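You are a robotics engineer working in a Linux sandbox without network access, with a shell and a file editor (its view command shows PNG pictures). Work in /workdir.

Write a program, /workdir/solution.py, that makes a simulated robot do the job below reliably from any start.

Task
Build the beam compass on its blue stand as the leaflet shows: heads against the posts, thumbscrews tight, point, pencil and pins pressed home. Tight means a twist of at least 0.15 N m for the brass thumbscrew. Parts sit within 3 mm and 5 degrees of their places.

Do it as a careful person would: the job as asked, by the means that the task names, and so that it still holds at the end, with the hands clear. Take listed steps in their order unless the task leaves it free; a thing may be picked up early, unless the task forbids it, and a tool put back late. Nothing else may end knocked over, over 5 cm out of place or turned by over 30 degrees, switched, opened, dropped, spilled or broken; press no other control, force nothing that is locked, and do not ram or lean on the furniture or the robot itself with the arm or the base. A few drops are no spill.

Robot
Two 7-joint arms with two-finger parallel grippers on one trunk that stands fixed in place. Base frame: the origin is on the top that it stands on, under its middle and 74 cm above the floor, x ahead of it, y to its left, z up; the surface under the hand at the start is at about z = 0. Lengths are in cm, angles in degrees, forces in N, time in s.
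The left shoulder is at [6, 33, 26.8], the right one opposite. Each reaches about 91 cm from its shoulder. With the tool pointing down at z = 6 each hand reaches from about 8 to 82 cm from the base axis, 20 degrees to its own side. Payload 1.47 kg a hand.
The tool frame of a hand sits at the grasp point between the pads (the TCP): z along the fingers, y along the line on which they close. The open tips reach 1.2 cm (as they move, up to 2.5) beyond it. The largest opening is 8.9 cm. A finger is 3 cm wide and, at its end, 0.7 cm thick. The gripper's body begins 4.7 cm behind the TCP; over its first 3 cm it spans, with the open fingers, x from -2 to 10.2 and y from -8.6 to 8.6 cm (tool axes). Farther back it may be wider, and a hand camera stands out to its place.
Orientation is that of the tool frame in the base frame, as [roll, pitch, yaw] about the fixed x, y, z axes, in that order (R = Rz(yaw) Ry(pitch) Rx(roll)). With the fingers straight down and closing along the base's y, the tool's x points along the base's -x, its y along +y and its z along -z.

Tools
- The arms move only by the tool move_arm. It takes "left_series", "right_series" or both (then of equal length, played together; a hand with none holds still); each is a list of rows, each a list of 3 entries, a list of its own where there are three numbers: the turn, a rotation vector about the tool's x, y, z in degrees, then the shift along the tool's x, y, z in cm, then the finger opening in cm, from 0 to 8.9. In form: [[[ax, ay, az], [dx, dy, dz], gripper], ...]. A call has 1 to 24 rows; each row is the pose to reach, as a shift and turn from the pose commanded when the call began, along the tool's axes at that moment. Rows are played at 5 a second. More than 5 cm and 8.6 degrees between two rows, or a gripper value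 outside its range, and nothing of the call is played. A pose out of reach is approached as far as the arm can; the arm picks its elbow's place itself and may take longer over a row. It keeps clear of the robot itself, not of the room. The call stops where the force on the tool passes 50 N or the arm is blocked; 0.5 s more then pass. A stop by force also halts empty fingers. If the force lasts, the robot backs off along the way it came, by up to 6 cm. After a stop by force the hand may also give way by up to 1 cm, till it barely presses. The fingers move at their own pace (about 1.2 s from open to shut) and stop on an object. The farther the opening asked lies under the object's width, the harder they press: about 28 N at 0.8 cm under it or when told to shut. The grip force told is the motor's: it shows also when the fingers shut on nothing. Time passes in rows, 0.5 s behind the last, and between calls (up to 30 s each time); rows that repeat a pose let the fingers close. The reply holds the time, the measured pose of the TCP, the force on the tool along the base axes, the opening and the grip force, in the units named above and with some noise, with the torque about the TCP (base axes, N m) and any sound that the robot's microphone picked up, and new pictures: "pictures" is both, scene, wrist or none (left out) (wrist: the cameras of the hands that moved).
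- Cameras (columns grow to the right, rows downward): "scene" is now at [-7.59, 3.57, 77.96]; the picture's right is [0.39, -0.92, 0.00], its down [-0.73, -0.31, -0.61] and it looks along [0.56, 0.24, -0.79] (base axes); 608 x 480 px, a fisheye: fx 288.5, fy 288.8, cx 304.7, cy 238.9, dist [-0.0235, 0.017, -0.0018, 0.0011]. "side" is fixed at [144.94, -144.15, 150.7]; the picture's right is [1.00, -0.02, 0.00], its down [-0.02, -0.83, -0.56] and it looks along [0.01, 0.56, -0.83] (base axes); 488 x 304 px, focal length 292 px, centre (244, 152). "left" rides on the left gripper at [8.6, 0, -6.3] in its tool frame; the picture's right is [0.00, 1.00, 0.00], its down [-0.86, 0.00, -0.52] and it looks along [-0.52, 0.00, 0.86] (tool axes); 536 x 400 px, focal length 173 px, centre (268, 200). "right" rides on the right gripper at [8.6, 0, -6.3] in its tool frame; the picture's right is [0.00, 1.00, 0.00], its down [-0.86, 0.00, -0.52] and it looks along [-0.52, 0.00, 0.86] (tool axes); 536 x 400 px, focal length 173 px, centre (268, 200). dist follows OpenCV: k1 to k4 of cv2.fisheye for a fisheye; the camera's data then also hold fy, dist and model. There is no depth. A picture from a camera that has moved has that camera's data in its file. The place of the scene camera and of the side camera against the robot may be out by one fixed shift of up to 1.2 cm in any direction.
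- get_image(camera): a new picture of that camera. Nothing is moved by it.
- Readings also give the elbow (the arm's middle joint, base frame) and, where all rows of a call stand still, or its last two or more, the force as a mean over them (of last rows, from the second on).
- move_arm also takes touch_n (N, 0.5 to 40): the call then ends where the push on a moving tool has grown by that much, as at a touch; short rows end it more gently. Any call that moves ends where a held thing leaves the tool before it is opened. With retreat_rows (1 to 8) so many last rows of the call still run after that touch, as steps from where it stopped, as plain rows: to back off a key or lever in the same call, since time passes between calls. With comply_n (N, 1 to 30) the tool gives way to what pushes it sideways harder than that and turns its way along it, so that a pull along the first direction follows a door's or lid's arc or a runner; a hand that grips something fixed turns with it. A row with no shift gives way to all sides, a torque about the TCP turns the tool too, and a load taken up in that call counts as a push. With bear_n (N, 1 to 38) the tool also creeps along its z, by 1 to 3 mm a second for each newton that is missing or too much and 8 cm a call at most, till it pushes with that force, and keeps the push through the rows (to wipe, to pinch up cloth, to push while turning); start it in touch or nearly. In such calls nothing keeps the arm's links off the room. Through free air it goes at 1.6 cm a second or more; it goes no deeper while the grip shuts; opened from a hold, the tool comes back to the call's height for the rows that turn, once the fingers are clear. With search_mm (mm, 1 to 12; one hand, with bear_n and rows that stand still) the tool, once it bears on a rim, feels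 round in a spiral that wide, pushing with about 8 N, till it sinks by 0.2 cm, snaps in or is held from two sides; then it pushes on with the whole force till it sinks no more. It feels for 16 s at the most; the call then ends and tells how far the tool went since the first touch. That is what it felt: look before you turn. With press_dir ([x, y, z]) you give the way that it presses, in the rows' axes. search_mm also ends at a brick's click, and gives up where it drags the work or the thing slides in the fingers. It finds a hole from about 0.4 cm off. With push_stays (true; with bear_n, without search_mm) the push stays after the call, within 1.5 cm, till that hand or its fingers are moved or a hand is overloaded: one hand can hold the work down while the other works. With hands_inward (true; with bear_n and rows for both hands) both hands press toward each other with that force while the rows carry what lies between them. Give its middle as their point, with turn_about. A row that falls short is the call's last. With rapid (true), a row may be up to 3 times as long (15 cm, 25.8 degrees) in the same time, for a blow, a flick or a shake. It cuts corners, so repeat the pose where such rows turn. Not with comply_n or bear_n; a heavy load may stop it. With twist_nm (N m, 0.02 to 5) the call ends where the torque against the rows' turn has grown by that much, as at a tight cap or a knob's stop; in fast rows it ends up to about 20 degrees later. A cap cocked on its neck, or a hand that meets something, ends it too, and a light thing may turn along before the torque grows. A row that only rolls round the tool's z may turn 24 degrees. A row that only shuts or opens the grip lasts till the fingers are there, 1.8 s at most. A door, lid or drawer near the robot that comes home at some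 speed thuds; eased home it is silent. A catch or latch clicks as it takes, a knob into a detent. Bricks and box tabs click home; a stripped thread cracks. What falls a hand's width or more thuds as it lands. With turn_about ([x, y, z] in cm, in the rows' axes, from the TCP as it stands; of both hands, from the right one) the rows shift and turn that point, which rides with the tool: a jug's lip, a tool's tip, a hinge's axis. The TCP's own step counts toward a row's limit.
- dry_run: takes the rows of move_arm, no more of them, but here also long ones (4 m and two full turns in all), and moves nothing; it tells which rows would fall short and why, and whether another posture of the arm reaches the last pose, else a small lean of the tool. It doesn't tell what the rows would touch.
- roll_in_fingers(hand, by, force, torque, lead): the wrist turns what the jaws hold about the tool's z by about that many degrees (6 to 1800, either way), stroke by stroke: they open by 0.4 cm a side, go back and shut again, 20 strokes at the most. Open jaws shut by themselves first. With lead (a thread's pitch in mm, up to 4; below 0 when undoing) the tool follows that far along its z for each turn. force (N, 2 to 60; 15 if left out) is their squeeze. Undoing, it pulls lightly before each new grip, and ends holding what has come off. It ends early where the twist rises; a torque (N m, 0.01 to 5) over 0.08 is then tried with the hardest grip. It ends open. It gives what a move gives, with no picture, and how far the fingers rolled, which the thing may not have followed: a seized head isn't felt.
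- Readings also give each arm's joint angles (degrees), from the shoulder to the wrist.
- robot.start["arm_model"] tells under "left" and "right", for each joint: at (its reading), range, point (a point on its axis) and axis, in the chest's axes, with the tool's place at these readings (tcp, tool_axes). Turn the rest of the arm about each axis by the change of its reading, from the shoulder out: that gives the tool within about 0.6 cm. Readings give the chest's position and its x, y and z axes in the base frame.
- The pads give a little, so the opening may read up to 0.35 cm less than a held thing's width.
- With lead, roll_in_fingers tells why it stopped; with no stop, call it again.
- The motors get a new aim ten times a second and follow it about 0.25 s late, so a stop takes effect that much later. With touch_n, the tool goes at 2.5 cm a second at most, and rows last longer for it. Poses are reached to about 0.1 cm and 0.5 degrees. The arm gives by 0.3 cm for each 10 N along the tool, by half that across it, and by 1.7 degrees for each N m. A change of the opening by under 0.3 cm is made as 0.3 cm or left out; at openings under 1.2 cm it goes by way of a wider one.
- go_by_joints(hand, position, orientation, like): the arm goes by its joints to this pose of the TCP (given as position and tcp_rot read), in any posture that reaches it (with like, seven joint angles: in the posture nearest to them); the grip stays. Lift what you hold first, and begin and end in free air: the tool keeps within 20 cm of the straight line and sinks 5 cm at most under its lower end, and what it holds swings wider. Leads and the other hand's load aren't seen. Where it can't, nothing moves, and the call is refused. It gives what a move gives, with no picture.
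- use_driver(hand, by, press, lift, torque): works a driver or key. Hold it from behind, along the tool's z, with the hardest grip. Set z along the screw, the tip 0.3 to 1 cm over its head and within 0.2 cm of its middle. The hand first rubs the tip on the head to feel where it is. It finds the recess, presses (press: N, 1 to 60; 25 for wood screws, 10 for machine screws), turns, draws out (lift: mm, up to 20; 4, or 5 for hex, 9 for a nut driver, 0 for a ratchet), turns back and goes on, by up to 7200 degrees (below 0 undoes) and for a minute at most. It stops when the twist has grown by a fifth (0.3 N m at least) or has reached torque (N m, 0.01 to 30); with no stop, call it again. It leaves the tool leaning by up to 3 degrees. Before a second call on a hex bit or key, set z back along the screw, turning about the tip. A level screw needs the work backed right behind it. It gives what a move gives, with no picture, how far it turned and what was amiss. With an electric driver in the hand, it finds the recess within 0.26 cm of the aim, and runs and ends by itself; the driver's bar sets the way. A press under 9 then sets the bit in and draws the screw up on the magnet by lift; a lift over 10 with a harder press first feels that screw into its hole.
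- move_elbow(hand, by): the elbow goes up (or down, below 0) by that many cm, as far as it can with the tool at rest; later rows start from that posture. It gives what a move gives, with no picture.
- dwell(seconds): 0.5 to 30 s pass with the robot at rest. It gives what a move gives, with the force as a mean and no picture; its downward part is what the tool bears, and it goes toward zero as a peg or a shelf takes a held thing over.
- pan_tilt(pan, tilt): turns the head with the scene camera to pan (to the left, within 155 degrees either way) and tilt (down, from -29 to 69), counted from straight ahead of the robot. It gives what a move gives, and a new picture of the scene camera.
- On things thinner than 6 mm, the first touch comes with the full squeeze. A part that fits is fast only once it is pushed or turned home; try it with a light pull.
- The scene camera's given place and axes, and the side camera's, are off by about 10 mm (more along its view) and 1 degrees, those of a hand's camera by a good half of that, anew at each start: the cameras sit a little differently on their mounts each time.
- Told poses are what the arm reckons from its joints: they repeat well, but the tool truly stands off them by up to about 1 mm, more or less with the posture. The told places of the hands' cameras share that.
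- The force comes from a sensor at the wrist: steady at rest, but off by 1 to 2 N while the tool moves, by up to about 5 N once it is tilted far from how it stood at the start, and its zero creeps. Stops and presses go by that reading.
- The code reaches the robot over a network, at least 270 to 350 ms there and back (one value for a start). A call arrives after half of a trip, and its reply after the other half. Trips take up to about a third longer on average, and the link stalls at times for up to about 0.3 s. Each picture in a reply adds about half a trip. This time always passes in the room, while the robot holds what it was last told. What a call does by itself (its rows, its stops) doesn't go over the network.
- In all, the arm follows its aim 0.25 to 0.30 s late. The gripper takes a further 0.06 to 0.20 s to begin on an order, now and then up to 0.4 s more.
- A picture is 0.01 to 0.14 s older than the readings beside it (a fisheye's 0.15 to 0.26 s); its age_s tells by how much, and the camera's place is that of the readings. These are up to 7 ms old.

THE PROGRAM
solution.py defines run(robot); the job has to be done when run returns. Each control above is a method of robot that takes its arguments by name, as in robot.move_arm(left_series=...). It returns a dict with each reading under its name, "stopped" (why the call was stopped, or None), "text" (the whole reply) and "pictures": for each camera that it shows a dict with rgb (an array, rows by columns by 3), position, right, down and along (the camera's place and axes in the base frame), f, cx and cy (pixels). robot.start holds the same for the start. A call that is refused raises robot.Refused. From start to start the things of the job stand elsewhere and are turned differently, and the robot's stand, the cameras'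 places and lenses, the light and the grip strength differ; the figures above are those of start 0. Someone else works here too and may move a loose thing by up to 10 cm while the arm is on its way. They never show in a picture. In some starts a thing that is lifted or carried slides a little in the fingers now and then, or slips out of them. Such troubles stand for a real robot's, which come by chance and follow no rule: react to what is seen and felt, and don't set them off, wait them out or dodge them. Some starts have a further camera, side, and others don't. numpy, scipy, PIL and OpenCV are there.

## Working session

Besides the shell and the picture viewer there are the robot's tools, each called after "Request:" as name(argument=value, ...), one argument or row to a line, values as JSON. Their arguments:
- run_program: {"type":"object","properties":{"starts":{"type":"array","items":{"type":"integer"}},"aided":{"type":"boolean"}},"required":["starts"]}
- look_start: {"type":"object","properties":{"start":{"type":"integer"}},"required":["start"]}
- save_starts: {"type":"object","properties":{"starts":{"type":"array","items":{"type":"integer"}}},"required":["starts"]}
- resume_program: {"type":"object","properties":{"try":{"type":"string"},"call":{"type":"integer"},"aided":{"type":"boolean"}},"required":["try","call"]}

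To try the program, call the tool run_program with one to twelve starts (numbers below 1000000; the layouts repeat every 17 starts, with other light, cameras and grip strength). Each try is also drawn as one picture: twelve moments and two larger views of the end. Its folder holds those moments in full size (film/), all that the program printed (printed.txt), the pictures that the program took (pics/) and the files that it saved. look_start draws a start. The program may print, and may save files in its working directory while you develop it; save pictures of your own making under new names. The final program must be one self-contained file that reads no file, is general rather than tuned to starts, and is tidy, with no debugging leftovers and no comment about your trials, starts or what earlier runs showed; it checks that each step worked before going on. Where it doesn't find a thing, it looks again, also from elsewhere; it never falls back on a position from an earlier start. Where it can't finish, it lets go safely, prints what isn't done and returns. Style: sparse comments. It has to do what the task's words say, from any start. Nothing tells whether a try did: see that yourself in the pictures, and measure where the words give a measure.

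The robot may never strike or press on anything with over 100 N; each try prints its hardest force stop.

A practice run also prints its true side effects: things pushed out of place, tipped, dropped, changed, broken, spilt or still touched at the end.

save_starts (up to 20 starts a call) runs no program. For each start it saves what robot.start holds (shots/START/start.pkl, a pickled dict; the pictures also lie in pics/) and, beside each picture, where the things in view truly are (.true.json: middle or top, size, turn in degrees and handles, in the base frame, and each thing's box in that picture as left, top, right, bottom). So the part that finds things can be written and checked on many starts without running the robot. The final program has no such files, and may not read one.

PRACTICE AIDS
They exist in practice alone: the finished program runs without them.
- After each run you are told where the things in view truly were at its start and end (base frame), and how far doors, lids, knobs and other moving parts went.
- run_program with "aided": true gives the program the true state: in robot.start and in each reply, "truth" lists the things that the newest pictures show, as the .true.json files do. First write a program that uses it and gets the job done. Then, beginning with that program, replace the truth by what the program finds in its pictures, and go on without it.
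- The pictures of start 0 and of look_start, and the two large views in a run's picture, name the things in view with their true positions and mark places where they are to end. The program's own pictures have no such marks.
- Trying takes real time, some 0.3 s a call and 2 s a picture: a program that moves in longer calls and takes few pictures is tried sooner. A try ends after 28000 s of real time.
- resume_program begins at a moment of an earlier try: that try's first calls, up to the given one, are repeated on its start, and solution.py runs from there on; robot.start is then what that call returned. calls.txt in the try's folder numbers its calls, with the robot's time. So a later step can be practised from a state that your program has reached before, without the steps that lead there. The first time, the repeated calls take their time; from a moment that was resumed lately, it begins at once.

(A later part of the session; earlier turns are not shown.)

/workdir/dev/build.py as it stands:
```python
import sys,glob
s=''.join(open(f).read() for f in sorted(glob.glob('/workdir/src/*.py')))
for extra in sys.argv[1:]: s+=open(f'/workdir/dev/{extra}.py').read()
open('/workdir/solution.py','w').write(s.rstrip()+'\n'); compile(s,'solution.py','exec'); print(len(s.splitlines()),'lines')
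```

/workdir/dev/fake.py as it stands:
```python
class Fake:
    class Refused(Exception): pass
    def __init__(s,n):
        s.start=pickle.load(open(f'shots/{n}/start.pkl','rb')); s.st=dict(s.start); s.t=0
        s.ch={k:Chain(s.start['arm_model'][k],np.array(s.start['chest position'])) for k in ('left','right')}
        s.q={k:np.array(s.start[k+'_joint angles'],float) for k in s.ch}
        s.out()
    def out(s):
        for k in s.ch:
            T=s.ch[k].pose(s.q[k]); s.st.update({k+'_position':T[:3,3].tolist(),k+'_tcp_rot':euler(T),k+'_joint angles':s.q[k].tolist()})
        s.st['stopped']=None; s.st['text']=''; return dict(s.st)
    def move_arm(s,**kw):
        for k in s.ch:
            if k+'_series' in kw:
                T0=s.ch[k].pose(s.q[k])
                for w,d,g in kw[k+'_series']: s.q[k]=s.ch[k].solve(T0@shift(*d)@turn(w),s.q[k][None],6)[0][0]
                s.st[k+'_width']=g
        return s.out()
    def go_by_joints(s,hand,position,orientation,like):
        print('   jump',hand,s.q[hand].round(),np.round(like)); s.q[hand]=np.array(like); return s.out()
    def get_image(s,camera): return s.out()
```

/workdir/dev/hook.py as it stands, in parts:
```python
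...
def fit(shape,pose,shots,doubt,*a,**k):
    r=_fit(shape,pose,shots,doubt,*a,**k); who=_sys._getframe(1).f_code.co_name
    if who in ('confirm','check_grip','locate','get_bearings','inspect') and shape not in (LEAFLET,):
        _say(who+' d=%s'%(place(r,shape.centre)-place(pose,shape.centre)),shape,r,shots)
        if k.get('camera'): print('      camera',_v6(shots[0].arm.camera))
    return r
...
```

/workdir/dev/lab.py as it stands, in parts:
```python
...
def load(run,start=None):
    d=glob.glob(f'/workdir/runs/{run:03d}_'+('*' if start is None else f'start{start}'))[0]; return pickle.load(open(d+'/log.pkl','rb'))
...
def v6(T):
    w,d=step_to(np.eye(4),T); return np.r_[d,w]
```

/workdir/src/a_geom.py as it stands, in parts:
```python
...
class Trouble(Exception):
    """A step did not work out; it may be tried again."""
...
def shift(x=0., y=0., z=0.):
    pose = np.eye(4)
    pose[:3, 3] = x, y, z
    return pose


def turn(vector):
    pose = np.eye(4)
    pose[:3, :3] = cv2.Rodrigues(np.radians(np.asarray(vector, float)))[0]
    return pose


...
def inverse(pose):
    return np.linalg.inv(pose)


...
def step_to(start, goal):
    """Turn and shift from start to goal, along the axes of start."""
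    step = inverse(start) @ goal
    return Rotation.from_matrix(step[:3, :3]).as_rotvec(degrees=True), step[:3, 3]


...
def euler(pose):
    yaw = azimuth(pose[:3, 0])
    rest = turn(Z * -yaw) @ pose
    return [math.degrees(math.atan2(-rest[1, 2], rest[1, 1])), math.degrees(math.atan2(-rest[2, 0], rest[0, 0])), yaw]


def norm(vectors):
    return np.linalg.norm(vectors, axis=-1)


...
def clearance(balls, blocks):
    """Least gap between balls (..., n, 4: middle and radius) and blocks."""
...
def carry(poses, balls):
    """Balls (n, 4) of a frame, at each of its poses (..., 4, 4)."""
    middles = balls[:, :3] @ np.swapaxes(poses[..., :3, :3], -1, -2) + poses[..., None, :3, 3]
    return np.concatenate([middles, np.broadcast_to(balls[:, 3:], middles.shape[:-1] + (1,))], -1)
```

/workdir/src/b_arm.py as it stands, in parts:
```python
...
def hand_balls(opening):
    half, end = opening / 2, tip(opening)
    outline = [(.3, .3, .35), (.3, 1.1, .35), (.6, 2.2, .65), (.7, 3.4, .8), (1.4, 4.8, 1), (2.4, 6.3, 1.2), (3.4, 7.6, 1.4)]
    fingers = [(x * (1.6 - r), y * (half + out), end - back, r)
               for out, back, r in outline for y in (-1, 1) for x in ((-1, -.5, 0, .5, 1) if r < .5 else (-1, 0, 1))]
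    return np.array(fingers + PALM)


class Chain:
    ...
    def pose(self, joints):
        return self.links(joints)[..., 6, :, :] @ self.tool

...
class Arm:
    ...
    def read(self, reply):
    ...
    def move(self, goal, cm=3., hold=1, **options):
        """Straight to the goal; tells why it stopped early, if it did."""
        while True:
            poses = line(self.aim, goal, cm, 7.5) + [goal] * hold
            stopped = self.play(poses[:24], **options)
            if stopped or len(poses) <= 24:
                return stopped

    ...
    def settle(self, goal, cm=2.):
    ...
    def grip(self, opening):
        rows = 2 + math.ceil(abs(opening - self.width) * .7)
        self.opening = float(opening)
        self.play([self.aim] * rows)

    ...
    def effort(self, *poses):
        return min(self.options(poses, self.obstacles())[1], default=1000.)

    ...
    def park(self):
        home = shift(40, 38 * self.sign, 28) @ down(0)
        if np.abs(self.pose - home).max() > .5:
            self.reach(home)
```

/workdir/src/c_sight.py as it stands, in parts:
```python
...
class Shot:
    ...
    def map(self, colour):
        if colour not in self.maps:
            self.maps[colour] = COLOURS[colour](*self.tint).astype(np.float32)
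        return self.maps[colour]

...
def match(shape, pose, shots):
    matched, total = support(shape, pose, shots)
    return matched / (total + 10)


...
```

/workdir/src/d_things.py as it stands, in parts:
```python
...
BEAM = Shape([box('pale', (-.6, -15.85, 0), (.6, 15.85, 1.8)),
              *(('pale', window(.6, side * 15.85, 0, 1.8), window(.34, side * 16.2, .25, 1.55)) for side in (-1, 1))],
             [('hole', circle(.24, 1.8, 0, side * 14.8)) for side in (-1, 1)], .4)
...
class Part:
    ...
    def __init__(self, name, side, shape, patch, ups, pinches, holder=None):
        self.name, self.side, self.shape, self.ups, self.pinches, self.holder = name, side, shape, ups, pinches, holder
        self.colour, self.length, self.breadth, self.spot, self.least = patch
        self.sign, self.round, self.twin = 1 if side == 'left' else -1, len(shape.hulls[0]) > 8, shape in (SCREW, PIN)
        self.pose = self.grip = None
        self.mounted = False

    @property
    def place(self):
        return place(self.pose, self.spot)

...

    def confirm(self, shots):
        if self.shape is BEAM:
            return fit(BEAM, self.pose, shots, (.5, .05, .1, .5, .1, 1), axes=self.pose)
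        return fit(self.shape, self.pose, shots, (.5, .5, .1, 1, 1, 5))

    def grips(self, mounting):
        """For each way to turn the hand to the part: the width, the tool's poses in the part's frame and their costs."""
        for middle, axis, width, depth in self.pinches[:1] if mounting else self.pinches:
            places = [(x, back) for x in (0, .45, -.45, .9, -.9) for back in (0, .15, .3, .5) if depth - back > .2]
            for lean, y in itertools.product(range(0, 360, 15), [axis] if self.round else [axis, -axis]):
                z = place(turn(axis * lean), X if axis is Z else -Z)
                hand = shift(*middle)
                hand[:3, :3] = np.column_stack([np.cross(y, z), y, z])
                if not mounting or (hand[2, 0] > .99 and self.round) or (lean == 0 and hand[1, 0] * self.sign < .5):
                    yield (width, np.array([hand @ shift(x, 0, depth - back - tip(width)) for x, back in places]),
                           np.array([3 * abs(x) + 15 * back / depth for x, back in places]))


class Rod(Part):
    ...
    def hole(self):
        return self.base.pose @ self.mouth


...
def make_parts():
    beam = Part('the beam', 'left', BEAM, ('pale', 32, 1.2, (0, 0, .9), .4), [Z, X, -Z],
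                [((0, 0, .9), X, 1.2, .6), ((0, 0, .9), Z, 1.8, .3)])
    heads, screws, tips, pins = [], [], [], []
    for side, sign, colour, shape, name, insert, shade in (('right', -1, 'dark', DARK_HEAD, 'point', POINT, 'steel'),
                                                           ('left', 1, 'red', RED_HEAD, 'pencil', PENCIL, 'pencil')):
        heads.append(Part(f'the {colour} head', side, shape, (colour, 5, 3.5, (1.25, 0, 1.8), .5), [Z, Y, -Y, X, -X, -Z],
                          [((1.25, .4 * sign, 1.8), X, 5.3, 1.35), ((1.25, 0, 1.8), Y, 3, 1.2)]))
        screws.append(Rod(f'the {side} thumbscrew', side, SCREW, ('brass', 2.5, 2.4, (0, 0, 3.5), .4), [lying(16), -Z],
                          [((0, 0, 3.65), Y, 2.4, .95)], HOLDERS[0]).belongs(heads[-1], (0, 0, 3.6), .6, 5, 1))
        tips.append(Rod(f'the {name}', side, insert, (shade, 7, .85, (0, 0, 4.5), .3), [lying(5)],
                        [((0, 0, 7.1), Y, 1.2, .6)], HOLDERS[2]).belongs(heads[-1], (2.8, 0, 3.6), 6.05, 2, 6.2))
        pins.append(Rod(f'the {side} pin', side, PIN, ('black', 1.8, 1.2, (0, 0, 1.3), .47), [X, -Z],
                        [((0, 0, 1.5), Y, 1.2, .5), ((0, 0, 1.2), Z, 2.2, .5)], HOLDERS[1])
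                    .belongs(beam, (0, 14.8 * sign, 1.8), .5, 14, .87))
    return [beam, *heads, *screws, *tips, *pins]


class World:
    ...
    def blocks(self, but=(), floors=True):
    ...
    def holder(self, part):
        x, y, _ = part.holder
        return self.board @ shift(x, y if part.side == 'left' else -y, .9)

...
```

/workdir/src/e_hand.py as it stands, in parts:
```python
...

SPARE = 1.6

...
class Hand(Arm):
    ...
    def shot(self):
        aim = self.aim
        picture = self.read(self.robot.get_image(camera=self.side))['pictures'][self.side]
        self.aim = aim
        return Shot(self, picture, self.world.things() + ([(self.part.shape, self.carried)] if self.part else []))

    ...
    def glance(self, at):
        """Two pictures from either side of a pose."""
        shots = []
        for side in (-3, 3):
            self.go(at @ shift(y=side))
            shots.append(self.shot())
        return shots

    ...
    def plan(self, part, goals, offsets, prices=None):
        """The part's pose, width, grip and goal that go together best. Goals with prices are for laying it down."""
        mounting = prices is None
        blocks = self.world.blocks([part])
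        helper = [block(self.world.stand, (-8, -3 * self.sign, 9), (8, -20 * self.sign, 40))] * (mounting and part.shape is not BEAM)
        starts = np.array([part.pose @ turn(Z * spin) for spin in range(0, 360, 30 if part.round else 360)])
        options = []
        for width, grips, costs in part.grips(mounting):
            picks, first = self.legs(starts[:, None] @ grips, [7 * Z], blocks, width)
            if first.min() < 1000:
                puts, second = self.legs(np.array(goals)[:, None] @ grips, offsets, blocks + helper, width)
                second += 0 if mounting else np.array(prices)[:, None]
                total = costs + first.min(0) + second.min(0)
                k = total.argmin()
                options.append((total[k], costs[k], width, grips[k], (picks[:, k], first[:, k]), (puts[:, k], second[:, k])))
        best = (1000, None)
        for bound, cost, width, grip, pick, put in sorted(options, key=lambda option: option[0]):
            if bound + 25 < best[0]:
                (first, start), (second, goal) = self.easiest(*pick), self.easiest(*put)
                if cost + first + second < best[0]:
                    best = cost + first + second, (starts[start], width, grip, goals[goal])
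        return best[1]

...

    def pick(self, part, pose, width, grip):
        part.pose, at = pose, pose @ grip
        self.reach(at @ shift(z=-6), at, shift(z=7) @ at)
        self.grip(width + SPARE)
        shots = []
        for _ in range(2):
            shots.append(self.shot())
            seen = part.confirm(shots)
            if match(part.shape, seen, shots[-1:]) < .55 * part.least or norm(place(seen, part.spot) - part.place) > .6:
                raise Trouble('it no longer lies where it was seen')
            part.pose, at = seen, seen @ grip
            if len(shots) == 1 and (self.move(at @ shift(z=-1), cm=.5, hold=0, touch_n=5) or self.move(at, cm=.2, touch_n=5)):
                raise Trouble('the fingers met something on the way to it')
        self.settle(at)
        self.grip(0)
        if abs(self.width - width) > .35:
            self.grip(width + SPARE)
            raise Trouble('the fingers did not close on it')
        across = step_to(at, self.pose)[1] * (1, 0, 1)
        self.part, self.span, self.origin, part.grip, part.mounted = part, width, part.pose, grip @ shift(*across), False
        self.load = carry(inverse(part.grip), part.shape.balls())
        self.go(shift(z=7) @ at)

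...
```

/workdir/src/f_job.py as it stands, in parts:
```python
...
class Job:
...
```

```bash
cd /workdir; python3 - <<'E'
s=open('src/d_things.py').read()
s=s.replace("""        self.pose = self.grip = None
        self.mounted = False
""","""        self.symmetry = 30 if self.round else 180 if shape is BEAM else 360
        self.pose, self.grip, self.mounted = None, None, False
""")
open('src/d_things.py','w').write(s)
s=open('src/e_hand.py').read()
s=s.replace("range(0, 360, 30 if part.round else 360)","range(0, 360, part.symmetry)")
open('src/e_hand.py','w').write(s)
E
cat > dev/t_plan2.py <<'E'
exec(open('dev/lab.py').read()); exec(open('dev/fake.py').read())
import json,random
def world_of(n):
    r=Fake(n); job=Job(r); w=job.world; T={}
    for f in glob.glob(f'shots/{n}/**/*.true.json',recursive=True):
        j=json.load(open(f)); j=j if isinstance(j,list) else j.get('things',j)
        for t in j: T[t['name']+('LR'[t['centre'][1]<0] if 'screw' in t['name'] or 'pin' in t['name'] else '')]=t
    yc=T['blue pencil stub']['centre'][1]-23; w.stand=w.board=shift(39,yc,0); w.leaflet=shift(26.5,0,.9)@turn(Y*-30)
    names=['compass beam','dark sliding head','red sliding head','brass thumbscrewR','brass thumbscrewL','steel centre point','blue pencil stub','black stop pinR','black stop pinL']
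    rnd=random.Random(n)
    for p,nm in zip(w.parts,names):
        t=T.get(nm)
        if t is None: t=dict(centre=[44,yc+36*p.sign,1.5],tilt=90,yaw=0)
        if p.shape is BEAM: p.pose=shift(*t['centre'])@turn(Z*(t['yaw']-90))@shift(z=-.9)
        elif not p.round: p.pose=shift(*t['centre'])@turn(Z*(t['yaw']-90))@shift(*-p.shape.centre)
        elif t['tilt']<5: p.pose=w.holder(p)
        else: p.pose=shift(*t['centre'])@turn(Z*rnd.uniform(0,360))@turn(Y*-t['tilt'])@shift(*-p.shape.centre)
    for h in job.hands.values(): h.park()
    return job
if __name__=='__main__':
  for n in map(int,sys.argv[1:]):
    job=world_of(n); w=job.world
    for k,p in enumerate(w.parts):
        h=job.hands[p.side]; t0=time.time()
        if k==0: goals=[w.stand@shift(z=6.7)@turn(Z*s) for s in (0,180)]; off=[5*Z]; end=goals[0]
        elif k<3: goals=[w.stand@shift(0,10.45*p.sign,5.9)]; off=[8.2*Y*p.sign+5*Z,8.2*Y*p.sign]; end=goals[0]
        else: goals=[p.hole@shift(z=-p.entry)@turn(Z*s) for s in range(0,360,30)]; off=[(p.entry+5)*Z]; end=p.hole@shift(z=-p.home)
        r=h.plan(p,goals,off)
        print(n,p.name.ljust(22),'%.1fs'%(time.time()-t0),None if r is None else (np.array(euler(r[0]@r[2])).round(),'put z',(r[3]@r[2])[:3,2],'x',(r[3]@r[2])[:3,0],'grip',r[2][:3,3]))
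        p.pose=end
E
python3 dev/t_plan2.py 0 2 11 2>&1 | grep -v jump | sed 's/array//g'
```

```text
0 the beam               0.3s (([-180.,   -0.,   69.]), 'put z', ([ 0.,  0., -1.]), 'x', ([ 0., -1.,  0.]), 'grip', ([0.  , 0.  , 2.84]))
0 the dark head          0.1s None
0 the red head           0.1s None
0 the right thumbscrew   1.1s (([180., -16., 124.]), 'put z', ([ 0.,  1., -0.]), 'x', ([0., 0., 1.]), 'grip', ([1.59, 0.  , 4.55]))
0 the left thumbscrew    2.6s (([-180.,   -0.,   -0.]), 'put z', ([ 0.,  0., -1.]), 'x', ([ 1., -0.,  0.]), 'grip', ([0.  , 0.  , 5.24]))
0 the point              2.6s (([-180.,   -0.,   -0.]), 'put z', ([ 0.,  0., -1.]), 'x', ([ 1., -0.,  0.]), 'grip', ([-0.45,  0.  ,  9.04]))
0 the pencil             2.4s (([-180.,   -0.,   -0.]), 'put z', ([ 0.,  0., -1.]), 'x', ([ 1., -0.,  0.]), 'grip', ([-0.45,  0.  ,  9.04]))
0 the right pin          0.5s None
0 the left pin           0.6s (([-180.,   -0.,  -29.]), 'put z', ([-0., -1., -0.]), 'x', ([-0., -0.,  1.]), 'grip', ([2.19, 0.  , 2.4 ]))
2 the beam               0.3s (([-180.,   -0.,   90.]), 'put z', ([ 0.,  0., -1.]), 'x', ([0., 1., 0.]), 'grip', ([0.  , 0.  , 2.84]))
2 the dark head          0.2s (([-180.,   -0.,  110.]), 'put z', ([ 0.,  0., -1.]), 'x', ([0., 1., 0.]), 'grip', ([ 1.25, -0.85,  2.71]))
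2 the red head           0.2s (([-180.,   -0.,  -88.]), 'put z', ([ 0.,  0., -1.]), 'x', ([ 0., -1.,  0.]), 'grip', ([1.25, 0.85, 2.71]))
2 the right thumbscrew   1.1s (([180., -16., 164.]), 'put z', ([ 0.,  1., -0.]), 'x', ([0., 0., 1.]), 'grip', ([1.59, 0.  , 4.55]))
2 the left thumbscrew    1.1s (([180., -16., 161.]), 'put z', ([-0., -1., -0.]), 'x', ([-0., -0.,  1.]), 'grip', ([1.59, 0.  , 4.55]))
2 the point              2.3s (([-180.,   -0.,   -0.]), 'put z', ([ 0.,  0., -1.]), 'x', ([ 1., -0.,  0.]), 'grip', ([-0.45,  0.  ,  9.04]))
2 the pencil             2.2s (([-180.,   -0.,   -0.]), 'put z', ([ 0.,  0., -1.]), 'x', ([ 1., -0.,  0.]), 'grip', ([-0.45,  0.  ,  9.04]))
2 the right pin          0.6s (([-180.,   -0., -160.]), 'put z', ([ 0.,  1., -0.]), 'x', ([0., 0., 1.]), 'grip', ([2.19, 0.  , 2.4 ]))
2 the left pin           0.6s (([ 180.,   -0., -149.]), 'put z', ([-0., -1., -0.]), 'x', ([-0., -0.,  1.]), 'grip', ([2.19, 0.  , 2.4 ]))
11 the beam               0.2s (([-180.,   -0.,  -90.]), 'put z', ([ 0.,  0., -1.]), 'x', ([ 0., -1.,  0.]), 'grip', ([0.  , 0.  , 2.84]))
11 the dark head          0.2s (([-180.,   -0.,  -79.]), 'put z', ([ 0.,  0., -1.]), 'x', ([0., 1., 0.]), 'grip', ([ 1.25, -0.85,  2.71]))
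11 the red head           0.2s (([-180.,   -0., -156.]), 'put z', ([ 0.,  0., -1.]), 'x', ([ 0., -1.,  0.]), 'grip', ([1.25, 0.4 , 2.71]))
11 the right thumbscrew   1.1s (([180., -16., -17.]), 'put z', ([ 0.,  1., -0.]), 'x', ([0., 0., 1.]), 'grip', ([2.09, 0.  , 2.75]))
11 the left thumbscrew    1.7s (([-180.,  -58., -158.]), 'put z', ([ 0.,  0., -1.]), 'x', ([ 1., -0.,  0.]), 'grip', ([-0.9 ,  0.  ,  5.24]))
11 the point              2.3s (([-180.,   -0.,   -0.]), 'put z', ([ 0.,  0., -1.]), 'x', ([ 1., -0.,  0.]), 'grip', ([-0.45,  0.  ,  9.04]))
11 the pencil             2.2s (([-180.,   -0.,   -0.]), 'put z', ([ 0.,  0., -1.]), 'x', ([ 1., -0.,  0.]), 'grip', ([-0.45,  0.  ,  9.04]))
11 the right pin          0.6s (([-180.,   -0.,  153.]), 'put z', ([ 0.,  1., -0.]), 'x', ([0., 0., 1.]), 'grip', ([2.19, 0.  , 2.4 ]))
11 the left pin           0.5s None
```

```bash
cd /workdir; cat > dev/t_plan3.py <<'E'
import sys; A=sys.argv; __name__='x'; exec(open('dev/t_plan2.py').read())
job=world_of(int(A[1])); w=job.world; p=w.parts[int(A[2])]; h=job.hands[p.side]
w.parts[0].pose=w.stand@shift(z=6.7)
print(v6(p.pose))
for width,grips,costs in p.grips(True):
  for spin in range(0,360,p.symmetry):
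    at=p.pose@turn(Z*spin)@grips
    if at[0,2,2]>-.5: continue
    hand=np.vstack([hand_balls(width),hand_balls(width+SPARE)])
    for b in w.blocks([p]):
        c=clearance(carry(at,hand),[b])
        if c.min()<.3: print(spin,b[0][:3,3],b[1],c)
    print('effort',h.effort(shift(z=7)@at[0],at[0]))
E
python3 dev/t_plan3.py 0 1 | grep -v jump; python3 dev/t_plan3.py 0 2 | grep -v jump;  python3 dev/t_plan3.py 0 7 | grep -v jump
```

```text
[ 31.95 -13.59   0.9    0.     0.   -47.  ]
0 [39.   5.   7.6] [ 0.6  15.85  0.9 ] [-0.49 -0.34 -0.19  0.01 -0.49 -0.34 -0.19  0.01 -0.49 -0.34 -0.19  0.01 -0.48 -0.33 -0.18  0.02 -0.49 -0.34 -0.19  0.01]
0 [ 39.   -11.02   7.6 ] [0.6  0.17 0.9 ] [ 0.35  0.46  0.58  0.74  0.56  0.67  0.78  0.93  0.16  0.28  0.4   0.57  0.79  0.89  0.99  1.14 -0.02  0.11  0.24  0.41]
effort 7.041751958166991
[ 29.76  22.4    0.9    0.     0.   -74.  ]
0 [18.95  0.   13.69] [ 0.15 21.   14.85] [-1.98 -1.91 -1.83 -1.73 -2.36 -2.28 -2.21 -2.11 -1.61 -1.53 -1.46 -1.36 -2.73 -2.66 -2.58 -2.48 -1.24 -1.16 -1.09 -0.99]
effort 13.944513675739298
[ 48.15 -30.39   1.5  -67.17 -70.61 -67.17]
0 [44.5   5.    0.45] [16.   42.    0.45] [0.05 0.2  0.05 0.2  0.05 0.2  0.05 0.2  0.05 0.2 ]
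0 [ 48.5 -26.    1.4] [0.88 0.88 0.5 ] [ 0.37  0.37 -0.08 -0.08  0.82  0.82 -0.53 -0.53  1.27  1.27]
0 [ 48.5  -18.     8.03] [0.58 0.88] [-0.46 -0.34 -0.67 -0.54 -0.2  -0.09 -0.82 -0.67  0.11  0.21]
effort 1.297359608409505
30 [ 7.   0.  -4.5] [57.  99.   4.5] [0.14 0.27 0.14 0.27 0.14 0.27 0.14 0.27 0.14 0.27]
30 [44.5   5.    0.45] [16.   42.    0.45] [-0.76 -0.63 -0.76 -0.63 -0.76 -0.63 -0.76 -0.63 -0.76 -0.63]
30 [ 48.5 -26.    1.4] [0.88 0.88 0.5 ] [ 0.36  0.35 -0.09 -0.1   0.81  0.8  -0.54 -0.54  1.26  1.25]
effort 5.0856987093564765
60 [ 7.   0.  -4.5] [57.  99.   4.5] [-0.5  -0.42 -0.5  -0.42 -0.5  -0.42 -0.5  -0.42 -0.5  -0.42]
60 [44.5   5.    0.45] [16.   42.    0.45] [-1.4  -1.32 -1.4  -1.32 -1.4  -1.32 -1.4  -1.32 -1.4  -1.32]
60 [ 48.5 -26.    1.4] [0.88 0.88 0.5 ] [ 0.36  0.36 -0.09 -0.09  0.81  0.81 -0.47 -0.54  1.26  1.26]
effort 9.502684403429246
300 [ 7.   0.  -4.5] [57.  99.   4.5] [-0.5  -0.42 -0.5  -0.42 -0.5  -0.42 -0.5  -0.42 -0.5  -0.42]
300 [44.5   5.    0.45] [16.   42.    0.45] [-1.4  -1.32 -1.4  -1.32 -1.4  -1.32 -1.4  -1.32 -1.4  -1.32]
300 [ 38.5 -26.    1.7] [0.88 0.88 0.8 ] [-0.3  -0.26 -0.67 -0.62  0.09  0.13 -1.02 -0.96  0.5   0.53]
300 [ 48.5 -26.    1.4] [0.88 0.88 0.5 ] [ 0.43  0.46  0.05  0.04  0.86  0.89 -0.07 -0.14  1.3   1.32]
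effort 139.64641039642163
330 [ 7.   0.  -4.5] [57.  99.   4.5] [0.14 0.27 0.14 0.27 0.14 0.27 0.14 0.27 0.14 0.27]
330 [44.5   5.    0.45] [16.   42.    0.45] [-0.76 -0.63 -0.76 -0.63 -0.76 -0.63 -0.76 -0.63 -0.76 -0.63]
330 [ 48.5 -26.    1.4] [0.88 0.88 0.5 ] [ 0.37  0.37 -0.08 -0.08  0.82  0.82 -0.47 -0.34  1.27  1.27]
effort 6.120754836594412
```

```bash
cd /workdir; python3 - <<'E'
s=open('src/d_things.py').read()
s=s.replace("""        self.symmetry = 30 if self.round else 180 if shape is BEAM else 360
""","")
s=s.replace("or (lean == 0 and hand[1, 0] * self.sign < .5):","or lean == 0:")
s=s.replace("""                           np.array([3 * abs(x) + 15 * back / depth for x, back in places]))""",
"""                           np.array([3 * abs(x) + 15 * back / depth + 4 * (hand[1, 0] * self.sign > .5) for x, back in places]))""")
s=s.replace("[((0, 0, 1.5), Y, 1.2, .5), ((0, 0, 1.2), Z, 2.2, .5)]","[((0, 0, 1.5), Y, 1.2, .44), ((0, 0, 1.2), Z, 2.2, .44)]")
open('src/d_things.py','w').write(s)
s=open('src/e_hand.py').read()
s=s.replace("range(0, 360, part.symmetry)","range(0, 360, 30 if part.round else 360)").replace("SPARE = 1.6","SPARE = 1.2")
old=s[s.index("        shots = []\n        for _ in range(2):\n            shots.append(self.shot())\n            seen = part.confirm"):s.index("        self.grip(0)\n        if abs(self.width")]
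new='''        shots = [self.shot()]
        at = self.confirm(part, shots) @ grip
        stopped = self.move(at @ shift(z=-1), cm=.5, hold=0, touch_n=5) or self.move(at, cm=.2, touch_n=5)
        short = step_to(self.pose, at)[1][2]
        if stopped and short > .3:
            raise Trouble('the fingers met something on the way to it')
        at = self.confirm(part, shots + [self.shot()]) @ grip
        self.settle(at @ shift(z=-max(short, 0) - .05) if stopped else at)
'''
s=s.replace(old,new)
s=s.replace('''    def pick(self, part, pose, width, grip):''','''    def confirm(self, part, shots):
        doubt, axes = ((.5, .05, .1, .5, .1, 1), part.pose) if part.shape is BEAM else ((.5, .5, .1, 1, 1, 5), np.eye(4))
        seen = fit(part.shape, part.pose, shots, doubt, axes=axes)
        if match(part.shape, seen, shots[-1:]) < .55 * part.least or norm(place(seen, part.spot) - part.place) > .6:
            raise Trouble('it no longer lies where it was seen')
        part.pose = seen
        return seen

    def pick(self, part, pose, width, grip):''')
open('src/e_hand.py','w').write(s)
s=open('src/d_things.py').read()
s=s[:s.index("    def confirm(self, shots):")]+s[s.index("    def grips(self, mounting):"):]
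open('src/d_things.py','w').write(s)
E
python3 dev/t_plan2.py 0 2>&1 | grep -v jump | sed 's/array//g' | cut -c1-150; python3 dev/build.py hook
```

```text
0 the beam               0.4s (([-180.,   -0., -111.]), 'put z', ([ 0.,  0., -1.]), 'x', ([ 0., -1.,  0.]), 'grip', ([0.  , 0.  , 2.84]))
0 the dark head          0.3s (([-180.,   -0., -137.]), 'put z', ([ 0.,  0., -1.]), 'x', ([ 0., -1.,  0.]), 'grip', ([ 1.25, -0.85,  2.71]))
0 the red head           0.3s (([-180.,   -0.,   16.]), 'put z', ([ 0.,  0., -1.]), 'x', ([0., 1., 0.]), 'grip', ([1.25, 0.85, 2.71]))
0 the right thumbscrew   1.2s (([180., -16., 124.]), 'put z', ([ 0.,  1., -0.]), 'x', ([0., 0., 1.]), 'grip', ([1.59, 0.  , 4.55]))
0 the left thumbscrew    2.6s (([-180.,   -0.,   -0.]), 'put z', ([ 0.,  0., -1.]), 'x', ([ 1., -0.,  0.]), 'grip', ([0.  , 0.  , 5.24]))
0 the point              2.5s (([-180.,   -0.,   -0.]), 'put z', ([ 0.,  0., -1.]), 'x', ([ 1., -0.,  0.]), 'grip', ([-0.45,  0.  ,  9.04]))
0 the pencil             2.4s (([-180.,   -0.,   -0.]), 'put z', ([ 0.,  0., -1.]), 'x', ([ 1., -0.,  0.]), 'grip', ([-0.45,  0.  ,  9.04]))
0 the right pin          0.5s None
0 the left pin           0.6s (([-180.,   -0.,  -29.]), 'put z', ([-0., -1., -0.]), 'x', ([-0., -0.,  1.]), 'grip', ([2.1, 0. , 2.4]))
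1380 lines
```

Request:
run_program(
  starts=[0,2,5],
  aided=true,
)

```text
start 0: the program crashed; ended at 11 s after 4 calls; force stops 0; side effects: none; picture: runs/030_start0/film.png
truly, at the start (base frame, cm): compass beam middle [53.7, 2.5, 1.8], turned 69.0 degrees; dark sliding head middle [32.8, -14.5, 2.7], turned 43.0 degrees; red sliding head middle [30.1, 21.2, 2.7], turned 16.0 degrees; brass thumbscrew middle [33.1, -23.3, 1.7], turned -160.0 degrees; steel centre point middle [48.5, -17.9, 4.9], turned 90.0 degrees; black stop pin middle [48.1, -29.3, 1.5], turned 120.0 degrees; brass thumbscrew middle [38.5, 36.0, 3.0], turned 90.0 degrees; blue pencil stub middle [48.6, 28.0, 4.9], turned 90.0 degrees; black stop pin middle [43.8, 33.2, 1.5], turned 105.0 degrees
truly, at the end (base frame, cm): compass beam middle [53.7, 2.5, 1.8], turned 69.0 degrees; dark sliding head middle [32.8, -14.5, 2.7], turned 43.0 degrees; red sliding head middle [30.1, 21.2, 2.7], turned 16.0 degrees; brass thumbscrew middle [33.1, -23.3, 1.7], turned -160.0 degrees; steel centre point middle [48.5, -17.9, 4.9], turned 90.0 degrees; black stop pin middle [48.1, -29.3, 1.5], turned 120.0 degrees; brass thumbscrew middle [38.5, 36.0, 3.0], turned 90.0 degrees; blue pencil stub middle [48.6, 28.0, 4.9], turned 90.0 degrees; black stop pin middle [43.8, 33.2, 1.5], turned 105.0 degrees; compass stand middle [39.5, 5.0, 4.6], turned 90.0 degrees; compass board middle [44.5, 5.0, 2.2], turned 90.0 degrees; compass leaflet middle [15.7, 2.4, 13.3], turned 89.0 degrees
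== step get_bearings left t=0 cpu 0 real 0
Traceback (most recent call last):
  File "solution.py", line 1309, in run
    if all(job.attempt(job.get_bearings, hand, None) for hand in job.hands.values()):
       ~~~^^^^^^^^^^^^^^^^^^^^^^^^^^^^^^^^^^^^^^^^^^^^^^^^^^^^^^^^^^^^^^^^^^^^^^^^^^
  File "solution.py", line 1309, in <genexpr>
    if all(job.attempt(job.get_bearings, hand, None) for hand in job.hands.values()):
           ~~~~~~~~~~~^^^^^^^^^^^^^^^^^^^^^^^^^^^^^^
  File "solution.py", line 1379, in _attempt2
    return _attempt(self,step,hand,part)
  File "solution.py", line 1291, in attempt
    step(hand, part)
    ~~~~^^^^^^^^^^^^
  File "solution.py", line 1047, in get_bearings
    wide = self.survey(hand)
  File "solution.py", line 1028, in survey
    shots += hand.look([view((42, y * sign, 1), distance, yaw * sign, 15)])
  File "solution.py", line 827, in look
    yield self.shot()
          ~~~~~~~~~^^
  File "solution.py", line 1328, in _shot2
    s=_shot(self); s.n=len(_LOG); r=self.reply; s.truth=r.get('truth')
  File "solution.py", line 814, in shot
    picture = self.read(self.robot.get_image(camera=self.side))['pictures'][self.side]
              ~~~~~~~~~^^^^^^^^^^^^^^^^^^^^^^^^^^^^^^^^^^^^^^^^
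  File "solution.py", line 1371, in _read2
    r=_read(self,reply)
  File "solution.py", line 209, in read
    self.pose = shift(*reply[self.side + '_position'])
                       ~~~~~^^^^^^^^^^^^^^^^^^^^^^^^^
KeyError: 'left_position'

start 2: the program crashed; ended at 11 s after 4 calls; force stops 0; side effects: none; picture: runs/030_start2/film.png
truly, at the start (base frame, cm): compass beam middle [54.0, 5.0, 2.7], turned 90.0 degrees; dark sliding head middle [31.6, -18.9, 2.7], turned 110.0 degrees; red sliding head middle [31.0, 30.6, 2.7], turned 92.0 degrees; brass thumbscrew middle [33.7, -33.5, 1.7], turned 166.0 degrees; steel centre point middle [48.5, -18.0, 4.9], turned 90.0 degrees; black stop pin middle [41.4, -32.3, 1.5], turned -144.0 degrees; brass thumbscrew middle [37.3, 41.5, 1.7], turned 75.0 degrees; blue pencil stub middle [48.6, 28.0, 4.9], turned 90.0 degrees; black stop pin middle [47.6, 42.3, 1.5], turned -176.0 degrees; compass stand middle [39.5, 5.0, 4.6], turned 90.0 degrees; compass leaflet middle [17.0, -1.1, 13.3], turned 91.0 degrees; compass board middle [44.5, 5.0, 2.2], turned 90.0 degrees
truly, at the end (base frame, cm): compass beam middle [54.0, 5.0, 2.7], turned 90.0 degrees; dark sliding head middle [31.6, -18.9, 2.7], turned 110.0 degrees; red sliding head middle [31.0, 30.6, 2.7], turned 92.0 degrees; brass thumbscrew middle [33.7, -33.5, 1.7], turned 166.0 degrees; steel centre point middle [48.5, -18.0, 4.9], turned 90.0 degrees; black stop pin middle [41.4, -32.3, 1.5], turned -144.0 degrees; brass thumbscrew middle [37.3, 41.5, 1.7], turned 75.0 degrees; blue pencil stub middle [48.6, 28.0, 4.9], turned 90.0 degrees; black stop pin middle [47.6, 42.3, 1.5], turned -176.0 degrees; compass stand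 middle [39.5, 5.0, 4.6], turned 90.0 degrees; compass board middle [44.5, 5.0, 2.2], turned 90.0 degrees; compass leaflet middle [17.0, -1.1, 13.3], turned 91.0 degrees
== step get_bearings left t=0 cpu 0 real 0
Traceback (most recent call last):
  File "solution.py", line 1309, in run
    if all(job.attempt(job.get_bearings, hand, None) for hand in job.hands.values()):
       ~~~^^^^^^^^^^^^^^^^^^^^^^^^^^^^^^^^^^^^^^^^^^^^^^^^^^^^^^^^^^^^^^^^^^^^^^^^^^
  File "solution.py", line 1309, in <genexpr>
    if all(job.attempt(job.get_bearings, hand, None) for hand in job.hands.values()):
           ~~~~~~~~~~~^^^^^^^^^^^^^^^^^^^^^^^^^^^^^^
  File "solution.py", line 1379, in _attempt2
    return _attempt(self,step,hand,part)
  File "solution.py", line 1291, in attempt
    step(hand, part)
    ~~~~^^^^^^^^^^^^
  File "solution.py", line 1047, in get_bearings
    wide = self.survey(hand)
  File "solution.py", line 1028, in survey
    shots += hand.look([view((42, y * sign, 1), distance, yaw * sign, 15)])
  File "solution.py", line 827, in look
    yield self.shot()
          ~~~~~~~~~^^
  File "solution.py", line 1328, in _shot2
    s=_shot(self); s.n=len(_LOG); r=self.reply; s.truth=r.get('truth')
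  File "solution.py", line 814, in shot
    picture = self.read(self.robot.get_image(camera=self.side))['pictures'][self.side]
              ~~~~~~~~~^^^^^^^^^^^^^^^^^^^^^^^^^^^^^^^^^^^^^^^^
  File "solution.py", line 1371, in _read2
    r=_read(self,reply)
  File "solution.py", line 209, in read
    self.pose = shift(*reply[self.side + '_position'])
                       ~~~~~^^^^^^^^^^^^^^^^^^^^^^^^^
KeyError: 'left_position'

start 5: the program crashed; ended at 12 s after 4 calls; force stops 0; side effects: none; picture: runs/030_start5/film.png
truly, at the start (base frame, cm): compass beam middle [54.0, 5.0, 2.7], turned 90.0 degrees; dark sliding head middle [32.1, -17.0, 2.7], turned 9.0 degrees; red sliding head middle [36.1, 25.8, 2.7], turned 19.0 degrees; brass thumbscrew middle [37.9, -22.7, 1.7], turned -36.0 degrees; steel centre point middle [48.5, -18.0, 4.9], turned 90.0 degrees; black stop pin middle [42.9, -27.1, 1.5], turned 123.0 degrees; brass thumbscrew middle [38.5, 36.0, 3.0], turned 90.0 degrees; blue pencil stub middle [48.6, 28.0, 4.9], turned 90.0 degrees; black stop pin middle [44.9, 39.9, 1.5], turned -111.0 degrees; compass stand middle [39.5, 5.0, 4.6], turned 90.0 degrees; compass board middle [44.5, 5.0, 2.2], turned 90.0 degrees; compass leaflet middle [16.7, 0.4, 13.3], turned 89.0 degrees
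truly, at the end (base frame, cm): compass beam middle [54.0, 5.0, 2.7], turned 90.0 degrees; dark sliding head middle [32.1, -17.0, 2.7], turned 9.0 degrees; red sliding head middle [36.1, 25.8, 2.7], turned 19.0 degrees; brass thumbscrew middle [37.9, -22.7, 1.7], turned -36.0 degrees; steel centre point middle [48.5, -18.0, 4.9], turned 90.0 degrees; black stop pin middle [42.9, -27.1, 1.5], turned 123.0 degrees; brass thumbscrew middle [38.5, 36.0, 3.0], turned 90.0 degrees; blue pencil stub middle [48.6, 28.0, 4.9], turned 90.0 degrees; black stop pin middle [44.9, 39.9, 1.5], turned -111.0 degrees; compass stand middle [39.5, 5.0, 4.6], turned 90.0 degrees; compass board middle [44.5, 5.0, 2.2], turned 90.0 degrees; compass leaflet middle [16.7, 0.4, 13.3], turned 89.0 degrees
== step get_bearings left t=0 cpu 0 real 0
Traceback (most recent call last):
  File "solution.py", line 1309, in run
    if all(job.attempt(job.get_bearings, hand, None) for hand in job.hands.values()):
       ~~~^^^^^^^^^^^^^^^^^^^^^^^^^^^^^^^^^^^^^^^^^^^^^^^^^^^^^^^^^^^^^^^^^^^^^^^^^^
  File "solution.py", line 1309, in <genexpr>
    if all(job.attempt(job.get_bearings, hand, None) for hand in job.hands.values()):
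           ~~~~~~~~~~~^^^^^^^^^^^^^^^^^^^^^^^^^^^^^^
  File "solution.py", line 1379, in _attempt2
    return _attempt(self,step,hand,part)
  File "solution.py", line 1291, in attempt
    step(hand, part)
    ~~~~^^^^^^^^^^^^
  File "solution.py", line 1047, in get_bearings
    wide = self.survey(hand)
  File "solution.py", line 1028, in survey
    shots += hand.look([view((42, y * sign, 1), distance, yaw * sign, 15)])
  File "solution.py", line 827, in look
    yield self.shot()
          ~~~~~~~~~^^
  File "solution.py", line 1328, in _shot2
    s=_shot(self); s.n=len(_LOG); r=self.reply; s.truth=r.get('truth')
  File "solution.py", line 814, in shot
    picture = self.read(self.robot.get_image(camera=self.side))['pictures'][self.side]
              ~~~~~~~~~^^^^^^^^^^^^^^^^^^^^^^^^^^^^^^^^^^^^^^^^
  File "solution.py", line 1371, in _read2
    r=_read(self,reply)
  File "solution.py", line 209, in read
    self.pose = shift(*reply[self.side + '_position'])
                       ~~~~~^^^^^^^^^^^^^^^^^^^^^^^^^
KeyError: 'left_position'
```

```bash
cd /workdir; python3 - <<'E'
exec(open('dev/lab.py').read())
for run,st in ((29,0),(29,7),(25,None)):
    log=[e for e in load(run,st) if 'pic' in e]
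    V=[]
    for e in log:
        p=e['pic']; M=np.vstack([np.column_stack([p[k] for k in ('right','down','along','position')]),(0,0,0,1)])
        V.append(v6(inverse(shift(8.6,0,-6.3)@turn(Y*-31)@turn(Z*90))@inverse(e['pose'])@M))
    V=np.array(V); print(np.round(V.mean(0),3),np.round(V.std(0),3).tolist(),np.abs(V-V.mean(0)).max(0))
E
```

```text
[-0.03  0.01 -0.04 -0.11  0.02  0.01] [0.072, 0.076, 0.05, 0.073, 0.062, 0.08] [0.15 0.15 0.12 0.21 0.13 0.18]
[-0.01  0.01 -0.03 -0.13  0.07 -0.05] [0.057, 0.054, 0.043, 0.076, 0.061, 0.082] [0.15 0.13 0.11 0.19 0.15 0.19]
[-0.07 -0.04 -0.02 -0.16 -0.05  0.04] [0.099, 0.082, 0.075, 0.043, 0.042, 0.034] [0.16 0.13 0.11 0.08 0.08 0.07]
```

```bash
cd /workdir; python3 - <<'E'
exec(open('dev/lab.py').read())
for run,st in ((25,None),(26,None),(29,0)):
    log=[e for e in load(run,st) if 'pic' in e]
    for e in log[:18]:
        p=e['pic']; M=np.vstack([np.column_stack([p[k] for k in ('right','down','along','position')]),(0,0,0,1)])
        C=e['pose']@shift(8.6,0,-6.3)
        print(run,e['tag'][:8].ljust(8),e['side'][0],'tool',v6(inverse(e['pose'])@M)[:3].round(3).tolist(),'base',(M[:3,3]-C[:3,3]),np.array(euler(e['pose'])).round(),p.get('age_s'))
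import pickle
for n in range(6):
    s=pickle.load(open(f'shots/{n}/start.pkl','rb'))
    for side in ('left','right'):
        T=shift(*s[side+'_position']); T[:3,:3]=Rotation.from_euler('xyz',s[side+'_tcp_rot'],degrees=True).as_matrix(); p=s['pictures'][side]
        M=np.vstack([np.column_stack([p[k] for k in ('right','down','along','position')]),(0,0,0,1)]); print(n,side,(inverse(T)@M)[:3,2:].T.round(3).tolist())
E
```

```text
25 above    r tool [8.667, -0.125, -6.375] base [0.07 0.12 0.08] [180.   0.   0.] 0.041
25 b        r tool [8.662, -0.126, -6.35] base [0.06 0.13 0.05] [-180.   -0.    0.] 0.029
25 b        r tool [8.677, -0.149, -6.381] base [0.08 0.15 0.08] [180.   0.  -0.] 0.049
25 b        r tool [8.68, -0.118, -6.357] base [0.08 0.12 0.06] [179.   0.   0.] 0.047
25 b        r tool [8.674, -0.137, -6.387] base [0.08 0.14 0.09] [180.   0.  -0.] 0.029
25 b        r tool [8.657, -0.161, -6.372] base [0.06 0.16 0.07] [180.   0.  -0.] 0.044
25 up       r tool [8.685, -0.128, -6.348] base [0.09 0.13 0.05] [179.   0.   0.] 0.035
25 near     r tool [8.56, -0.127, -6.356] base [0.08 0.11 0.06] [180.  -0. -55.] 0.028
25 around   r tool [8.527, -0.114, -6.356] base [0.05 0.13 0.06] [180.  -0. -55.] 0.045
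25 held     r tool [8.532, -0.122, -6.346] base [0.06 0.13 0.05] [180.  -0. -55.] 0.037
25 lifted   r tool [8.559, -0.131, -6.32] base [0.08 0.11 0.02] [-180.    0.  -55.] 0.035
25 above    r tool [8.69, 0.072, -6.16] base [0.07 0.14 0.09] [-12. -90. -79.] 0.048
25 over     r tool [8.7, 0.061, -6.15] base [0.06 0.15 0.1 ] [  45.  -90. -135.] 0.042
25 in       r tool [8.69, 0.091, -6.16] base [0.09 0.14 0.09] [135. -90. 135.] 0.041
25 let      r tool [8.68, 0.09, -6.16] base [0.09 0.14 0.08] [135. -90. 135.] 0.036
25 back     r tool [8.66, 0.091, -6.16] base [0.09 0.14 0.06] [135. -90. 135.] 0.043
26 over     r tool [8.69, -0.13, -6.35] base [0.09 0.13 0.05] [180.  -0.   0.] 0.023
26 p        r tool [8.68, -0.15, -6.4] base [0.08 0.15 0.1 ] [-180.   -0.    0.] 0.048
26 p        r tool [8.65, -0.14, -6.36] base [0.05 0.14 0.06] [180.  -0.   0.] 0.042
26 p        r tool [8.7, -0.14, -6.37] base [0.1  0.14 0.07] [180.  -0.   0.] 0.025
26 p        r tool [8.681, -0.14, -6.345] base [0.08 0.14 0.04] [180.  -0.   0.] 0.032
26 p        r tool [8.691, -0.161, -6.355] base [0.09 0.16 0.06] [-180.   -0.    0.] 0.022
26 p        r tool [8.691, -0.172, -6.354] base [0.09 0.17 0.06] [-180.   -0.    0.] 0.038
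26 p        r tool [8.631, -0.143, -6.364] base [0.03 0.14 0.07] [-180.   -0.    0.] 0.021
26 p        r tool [8.7, -0.142, -6.38] base [0.1  0.14 0.08] [-180.   -0.    0.] 0.048
26 p        r tool [8.671, -0.133, -6.354] base [0.07 0.13 0.06] [-180.   -0.    0.] 0.021
26 p        r tool [8.691, -0.173, -6.364] base [0.09 0.17 0.07] [-180.   -0.    0.] 0.044
26 up       r tool [8.671, -0.17, -6.375] base [0.07 0.17 0.07] [180.  -0.   0.] 0.028
26 p        r tool [8.67, -0.15, -6.38] base [0.07 0.15 0.08] [180.  -0.   0.] 0.05
26 p        r tool [8.691, -0.181, -6.345] base [0.09 0.18 0.05] [-180.   -0.    0.] 0.05
26 p        r tool [8.671, -0.15, -6.345] base [0.07 0.15 0.04] [180.  -0.   0.] 0.034
26 p        r tool [8.671, -0.161, -6.355] base [0.07 0.16 0.06] [-180.   -0.    0.] 0.05
26 p        r tool [8.7, -0.141, -6.35] base [0.1  0.14 0.05] [-180.   -0.    0.] 0.033
26 p        r tool [8.699, -0.131, -6.345] base [0.1  0.13 0.05] [-180.    0.    0.] 0.02
29 survey0  l tool [8.538, -0.003, -6.345] base [-0.07  0.    0.03] [-180.  -15.   -0.] 0.019
29 survey1  l tool [8.589, -0.075, -6.323] base [-0.07 -0.02  0.02] [180. -15.  90.] 0.044
29 survey0  r tool [8.731, -0.162, -6.309] base [0.12 0.16 0.04] [180. -15.  -0.] 0.023
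29 survey1  r tool [8.482, -0.05, -6.385] base [0.05 0.14 0.05] [-180.  -15.  -90.] 0.018
29 cal0     l tool [8.57, -0.008, -6.353] base [-0.04  0.01  0.05] [-180.  -10.    0.] 0.03
29 cal1     l tool [8.571, -0.064, -6.337] base [-0.06 -0.03  0.04] [180.   5.  90.] 0.048
29 cal2     l tool [8.667, 0.079, -6.356] base [-0.08 -0.07  0.06] [-180.    0.  -90.] 0.046
29 cal3     l tool [8.681, 0.042, -6.222] base [-0.09 -0.07  0.02] [ 180.  -55. -120.] 0.046
29 cal4     l tool [8.571, 0.116, -6.29] base [-0.1  -0.06 -0.  ] [-180.   15.  -45.] 0.037
29 red slid l tool [8.547, 0.046, -6.325] base [-0.07 -0.03  0.03] [180.   0. -20.] 0.031
29 red slid l tool [8.579, -0.094, -6.335] base [-0.1   0.01  0.04] [-180.    0.   70.] 0.041
29 brass th l tool [8.564, 0.087, -6.315] base [-0.06 -0.07  0.02] [180.  -0. -20.] 0.046
29 brass th l tool [8.566, -0.041, -6.33] base [-0.05 -0.02  0.03] [-180.   -0.   70.] 0.037
29 blue pen l tool [8.569, 0.047, -6.34] base [-0.05 -0.03  0.04] [180.   0. -20.] 0.035
29 blue pen l tool [8.554, -0.093, -6.3] base [-0.1  -0.01  0.  ] [180.  -0.  70.] 0.039
29 black st l tool [8.572, 0.021, -6.325] base [-0.03 -0.01  0.03] [180.  -0. -20.] 0.037
29 black st l tool [8.609, -0.032, -6.365] base [-0.03  0.02  0.06] [180.  -0.  70.] 0.045
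29 beam     l tool [8.535, 0.01, -6.35] base [-0.07 -0.01  0.04] [180. -10.   0.] 0.035
0 left [[-0.518, -0.001, 0.855], [8.66, -0.07, -6.33]]
0 right [[-0.518, -0.001, 0.856], [8.569, 0.12, -6.375]]
1 left [[-0.516, -0.001, 0.857], [8.55, -0.08, -6.32]]
1 right [[-0.517, -0.001, 0.856], [8.751, 0.03, -6.375]]
2 left [[-0.518, -0.001, 0.856], [8.709, -0.03, -6.325]]
2 right [[-0.518, -0.002, 0.856], [8.61, 0.15, -6.37]]
3 left [[-0.516, 0.001, 0.856], [8.63, 0.075, -6.3]]
3 right [[-0.517, -0.0, 0.856], [8.5, -0.04, -6.31]]
4 left [[-0.518, -0.0, 0.856], [8.581, 0.075, -6.325]]
4 right [[-0.517, 0.0, 0.856], [8.62, -0.13, -6.37]]
5 left [[-0.517, -0.0, 0.856], [8.599, 0.081, -6.345]]
5 right [[-0.517, -0.0, 0.856], [8.52, -0.1, -6.19]]
```

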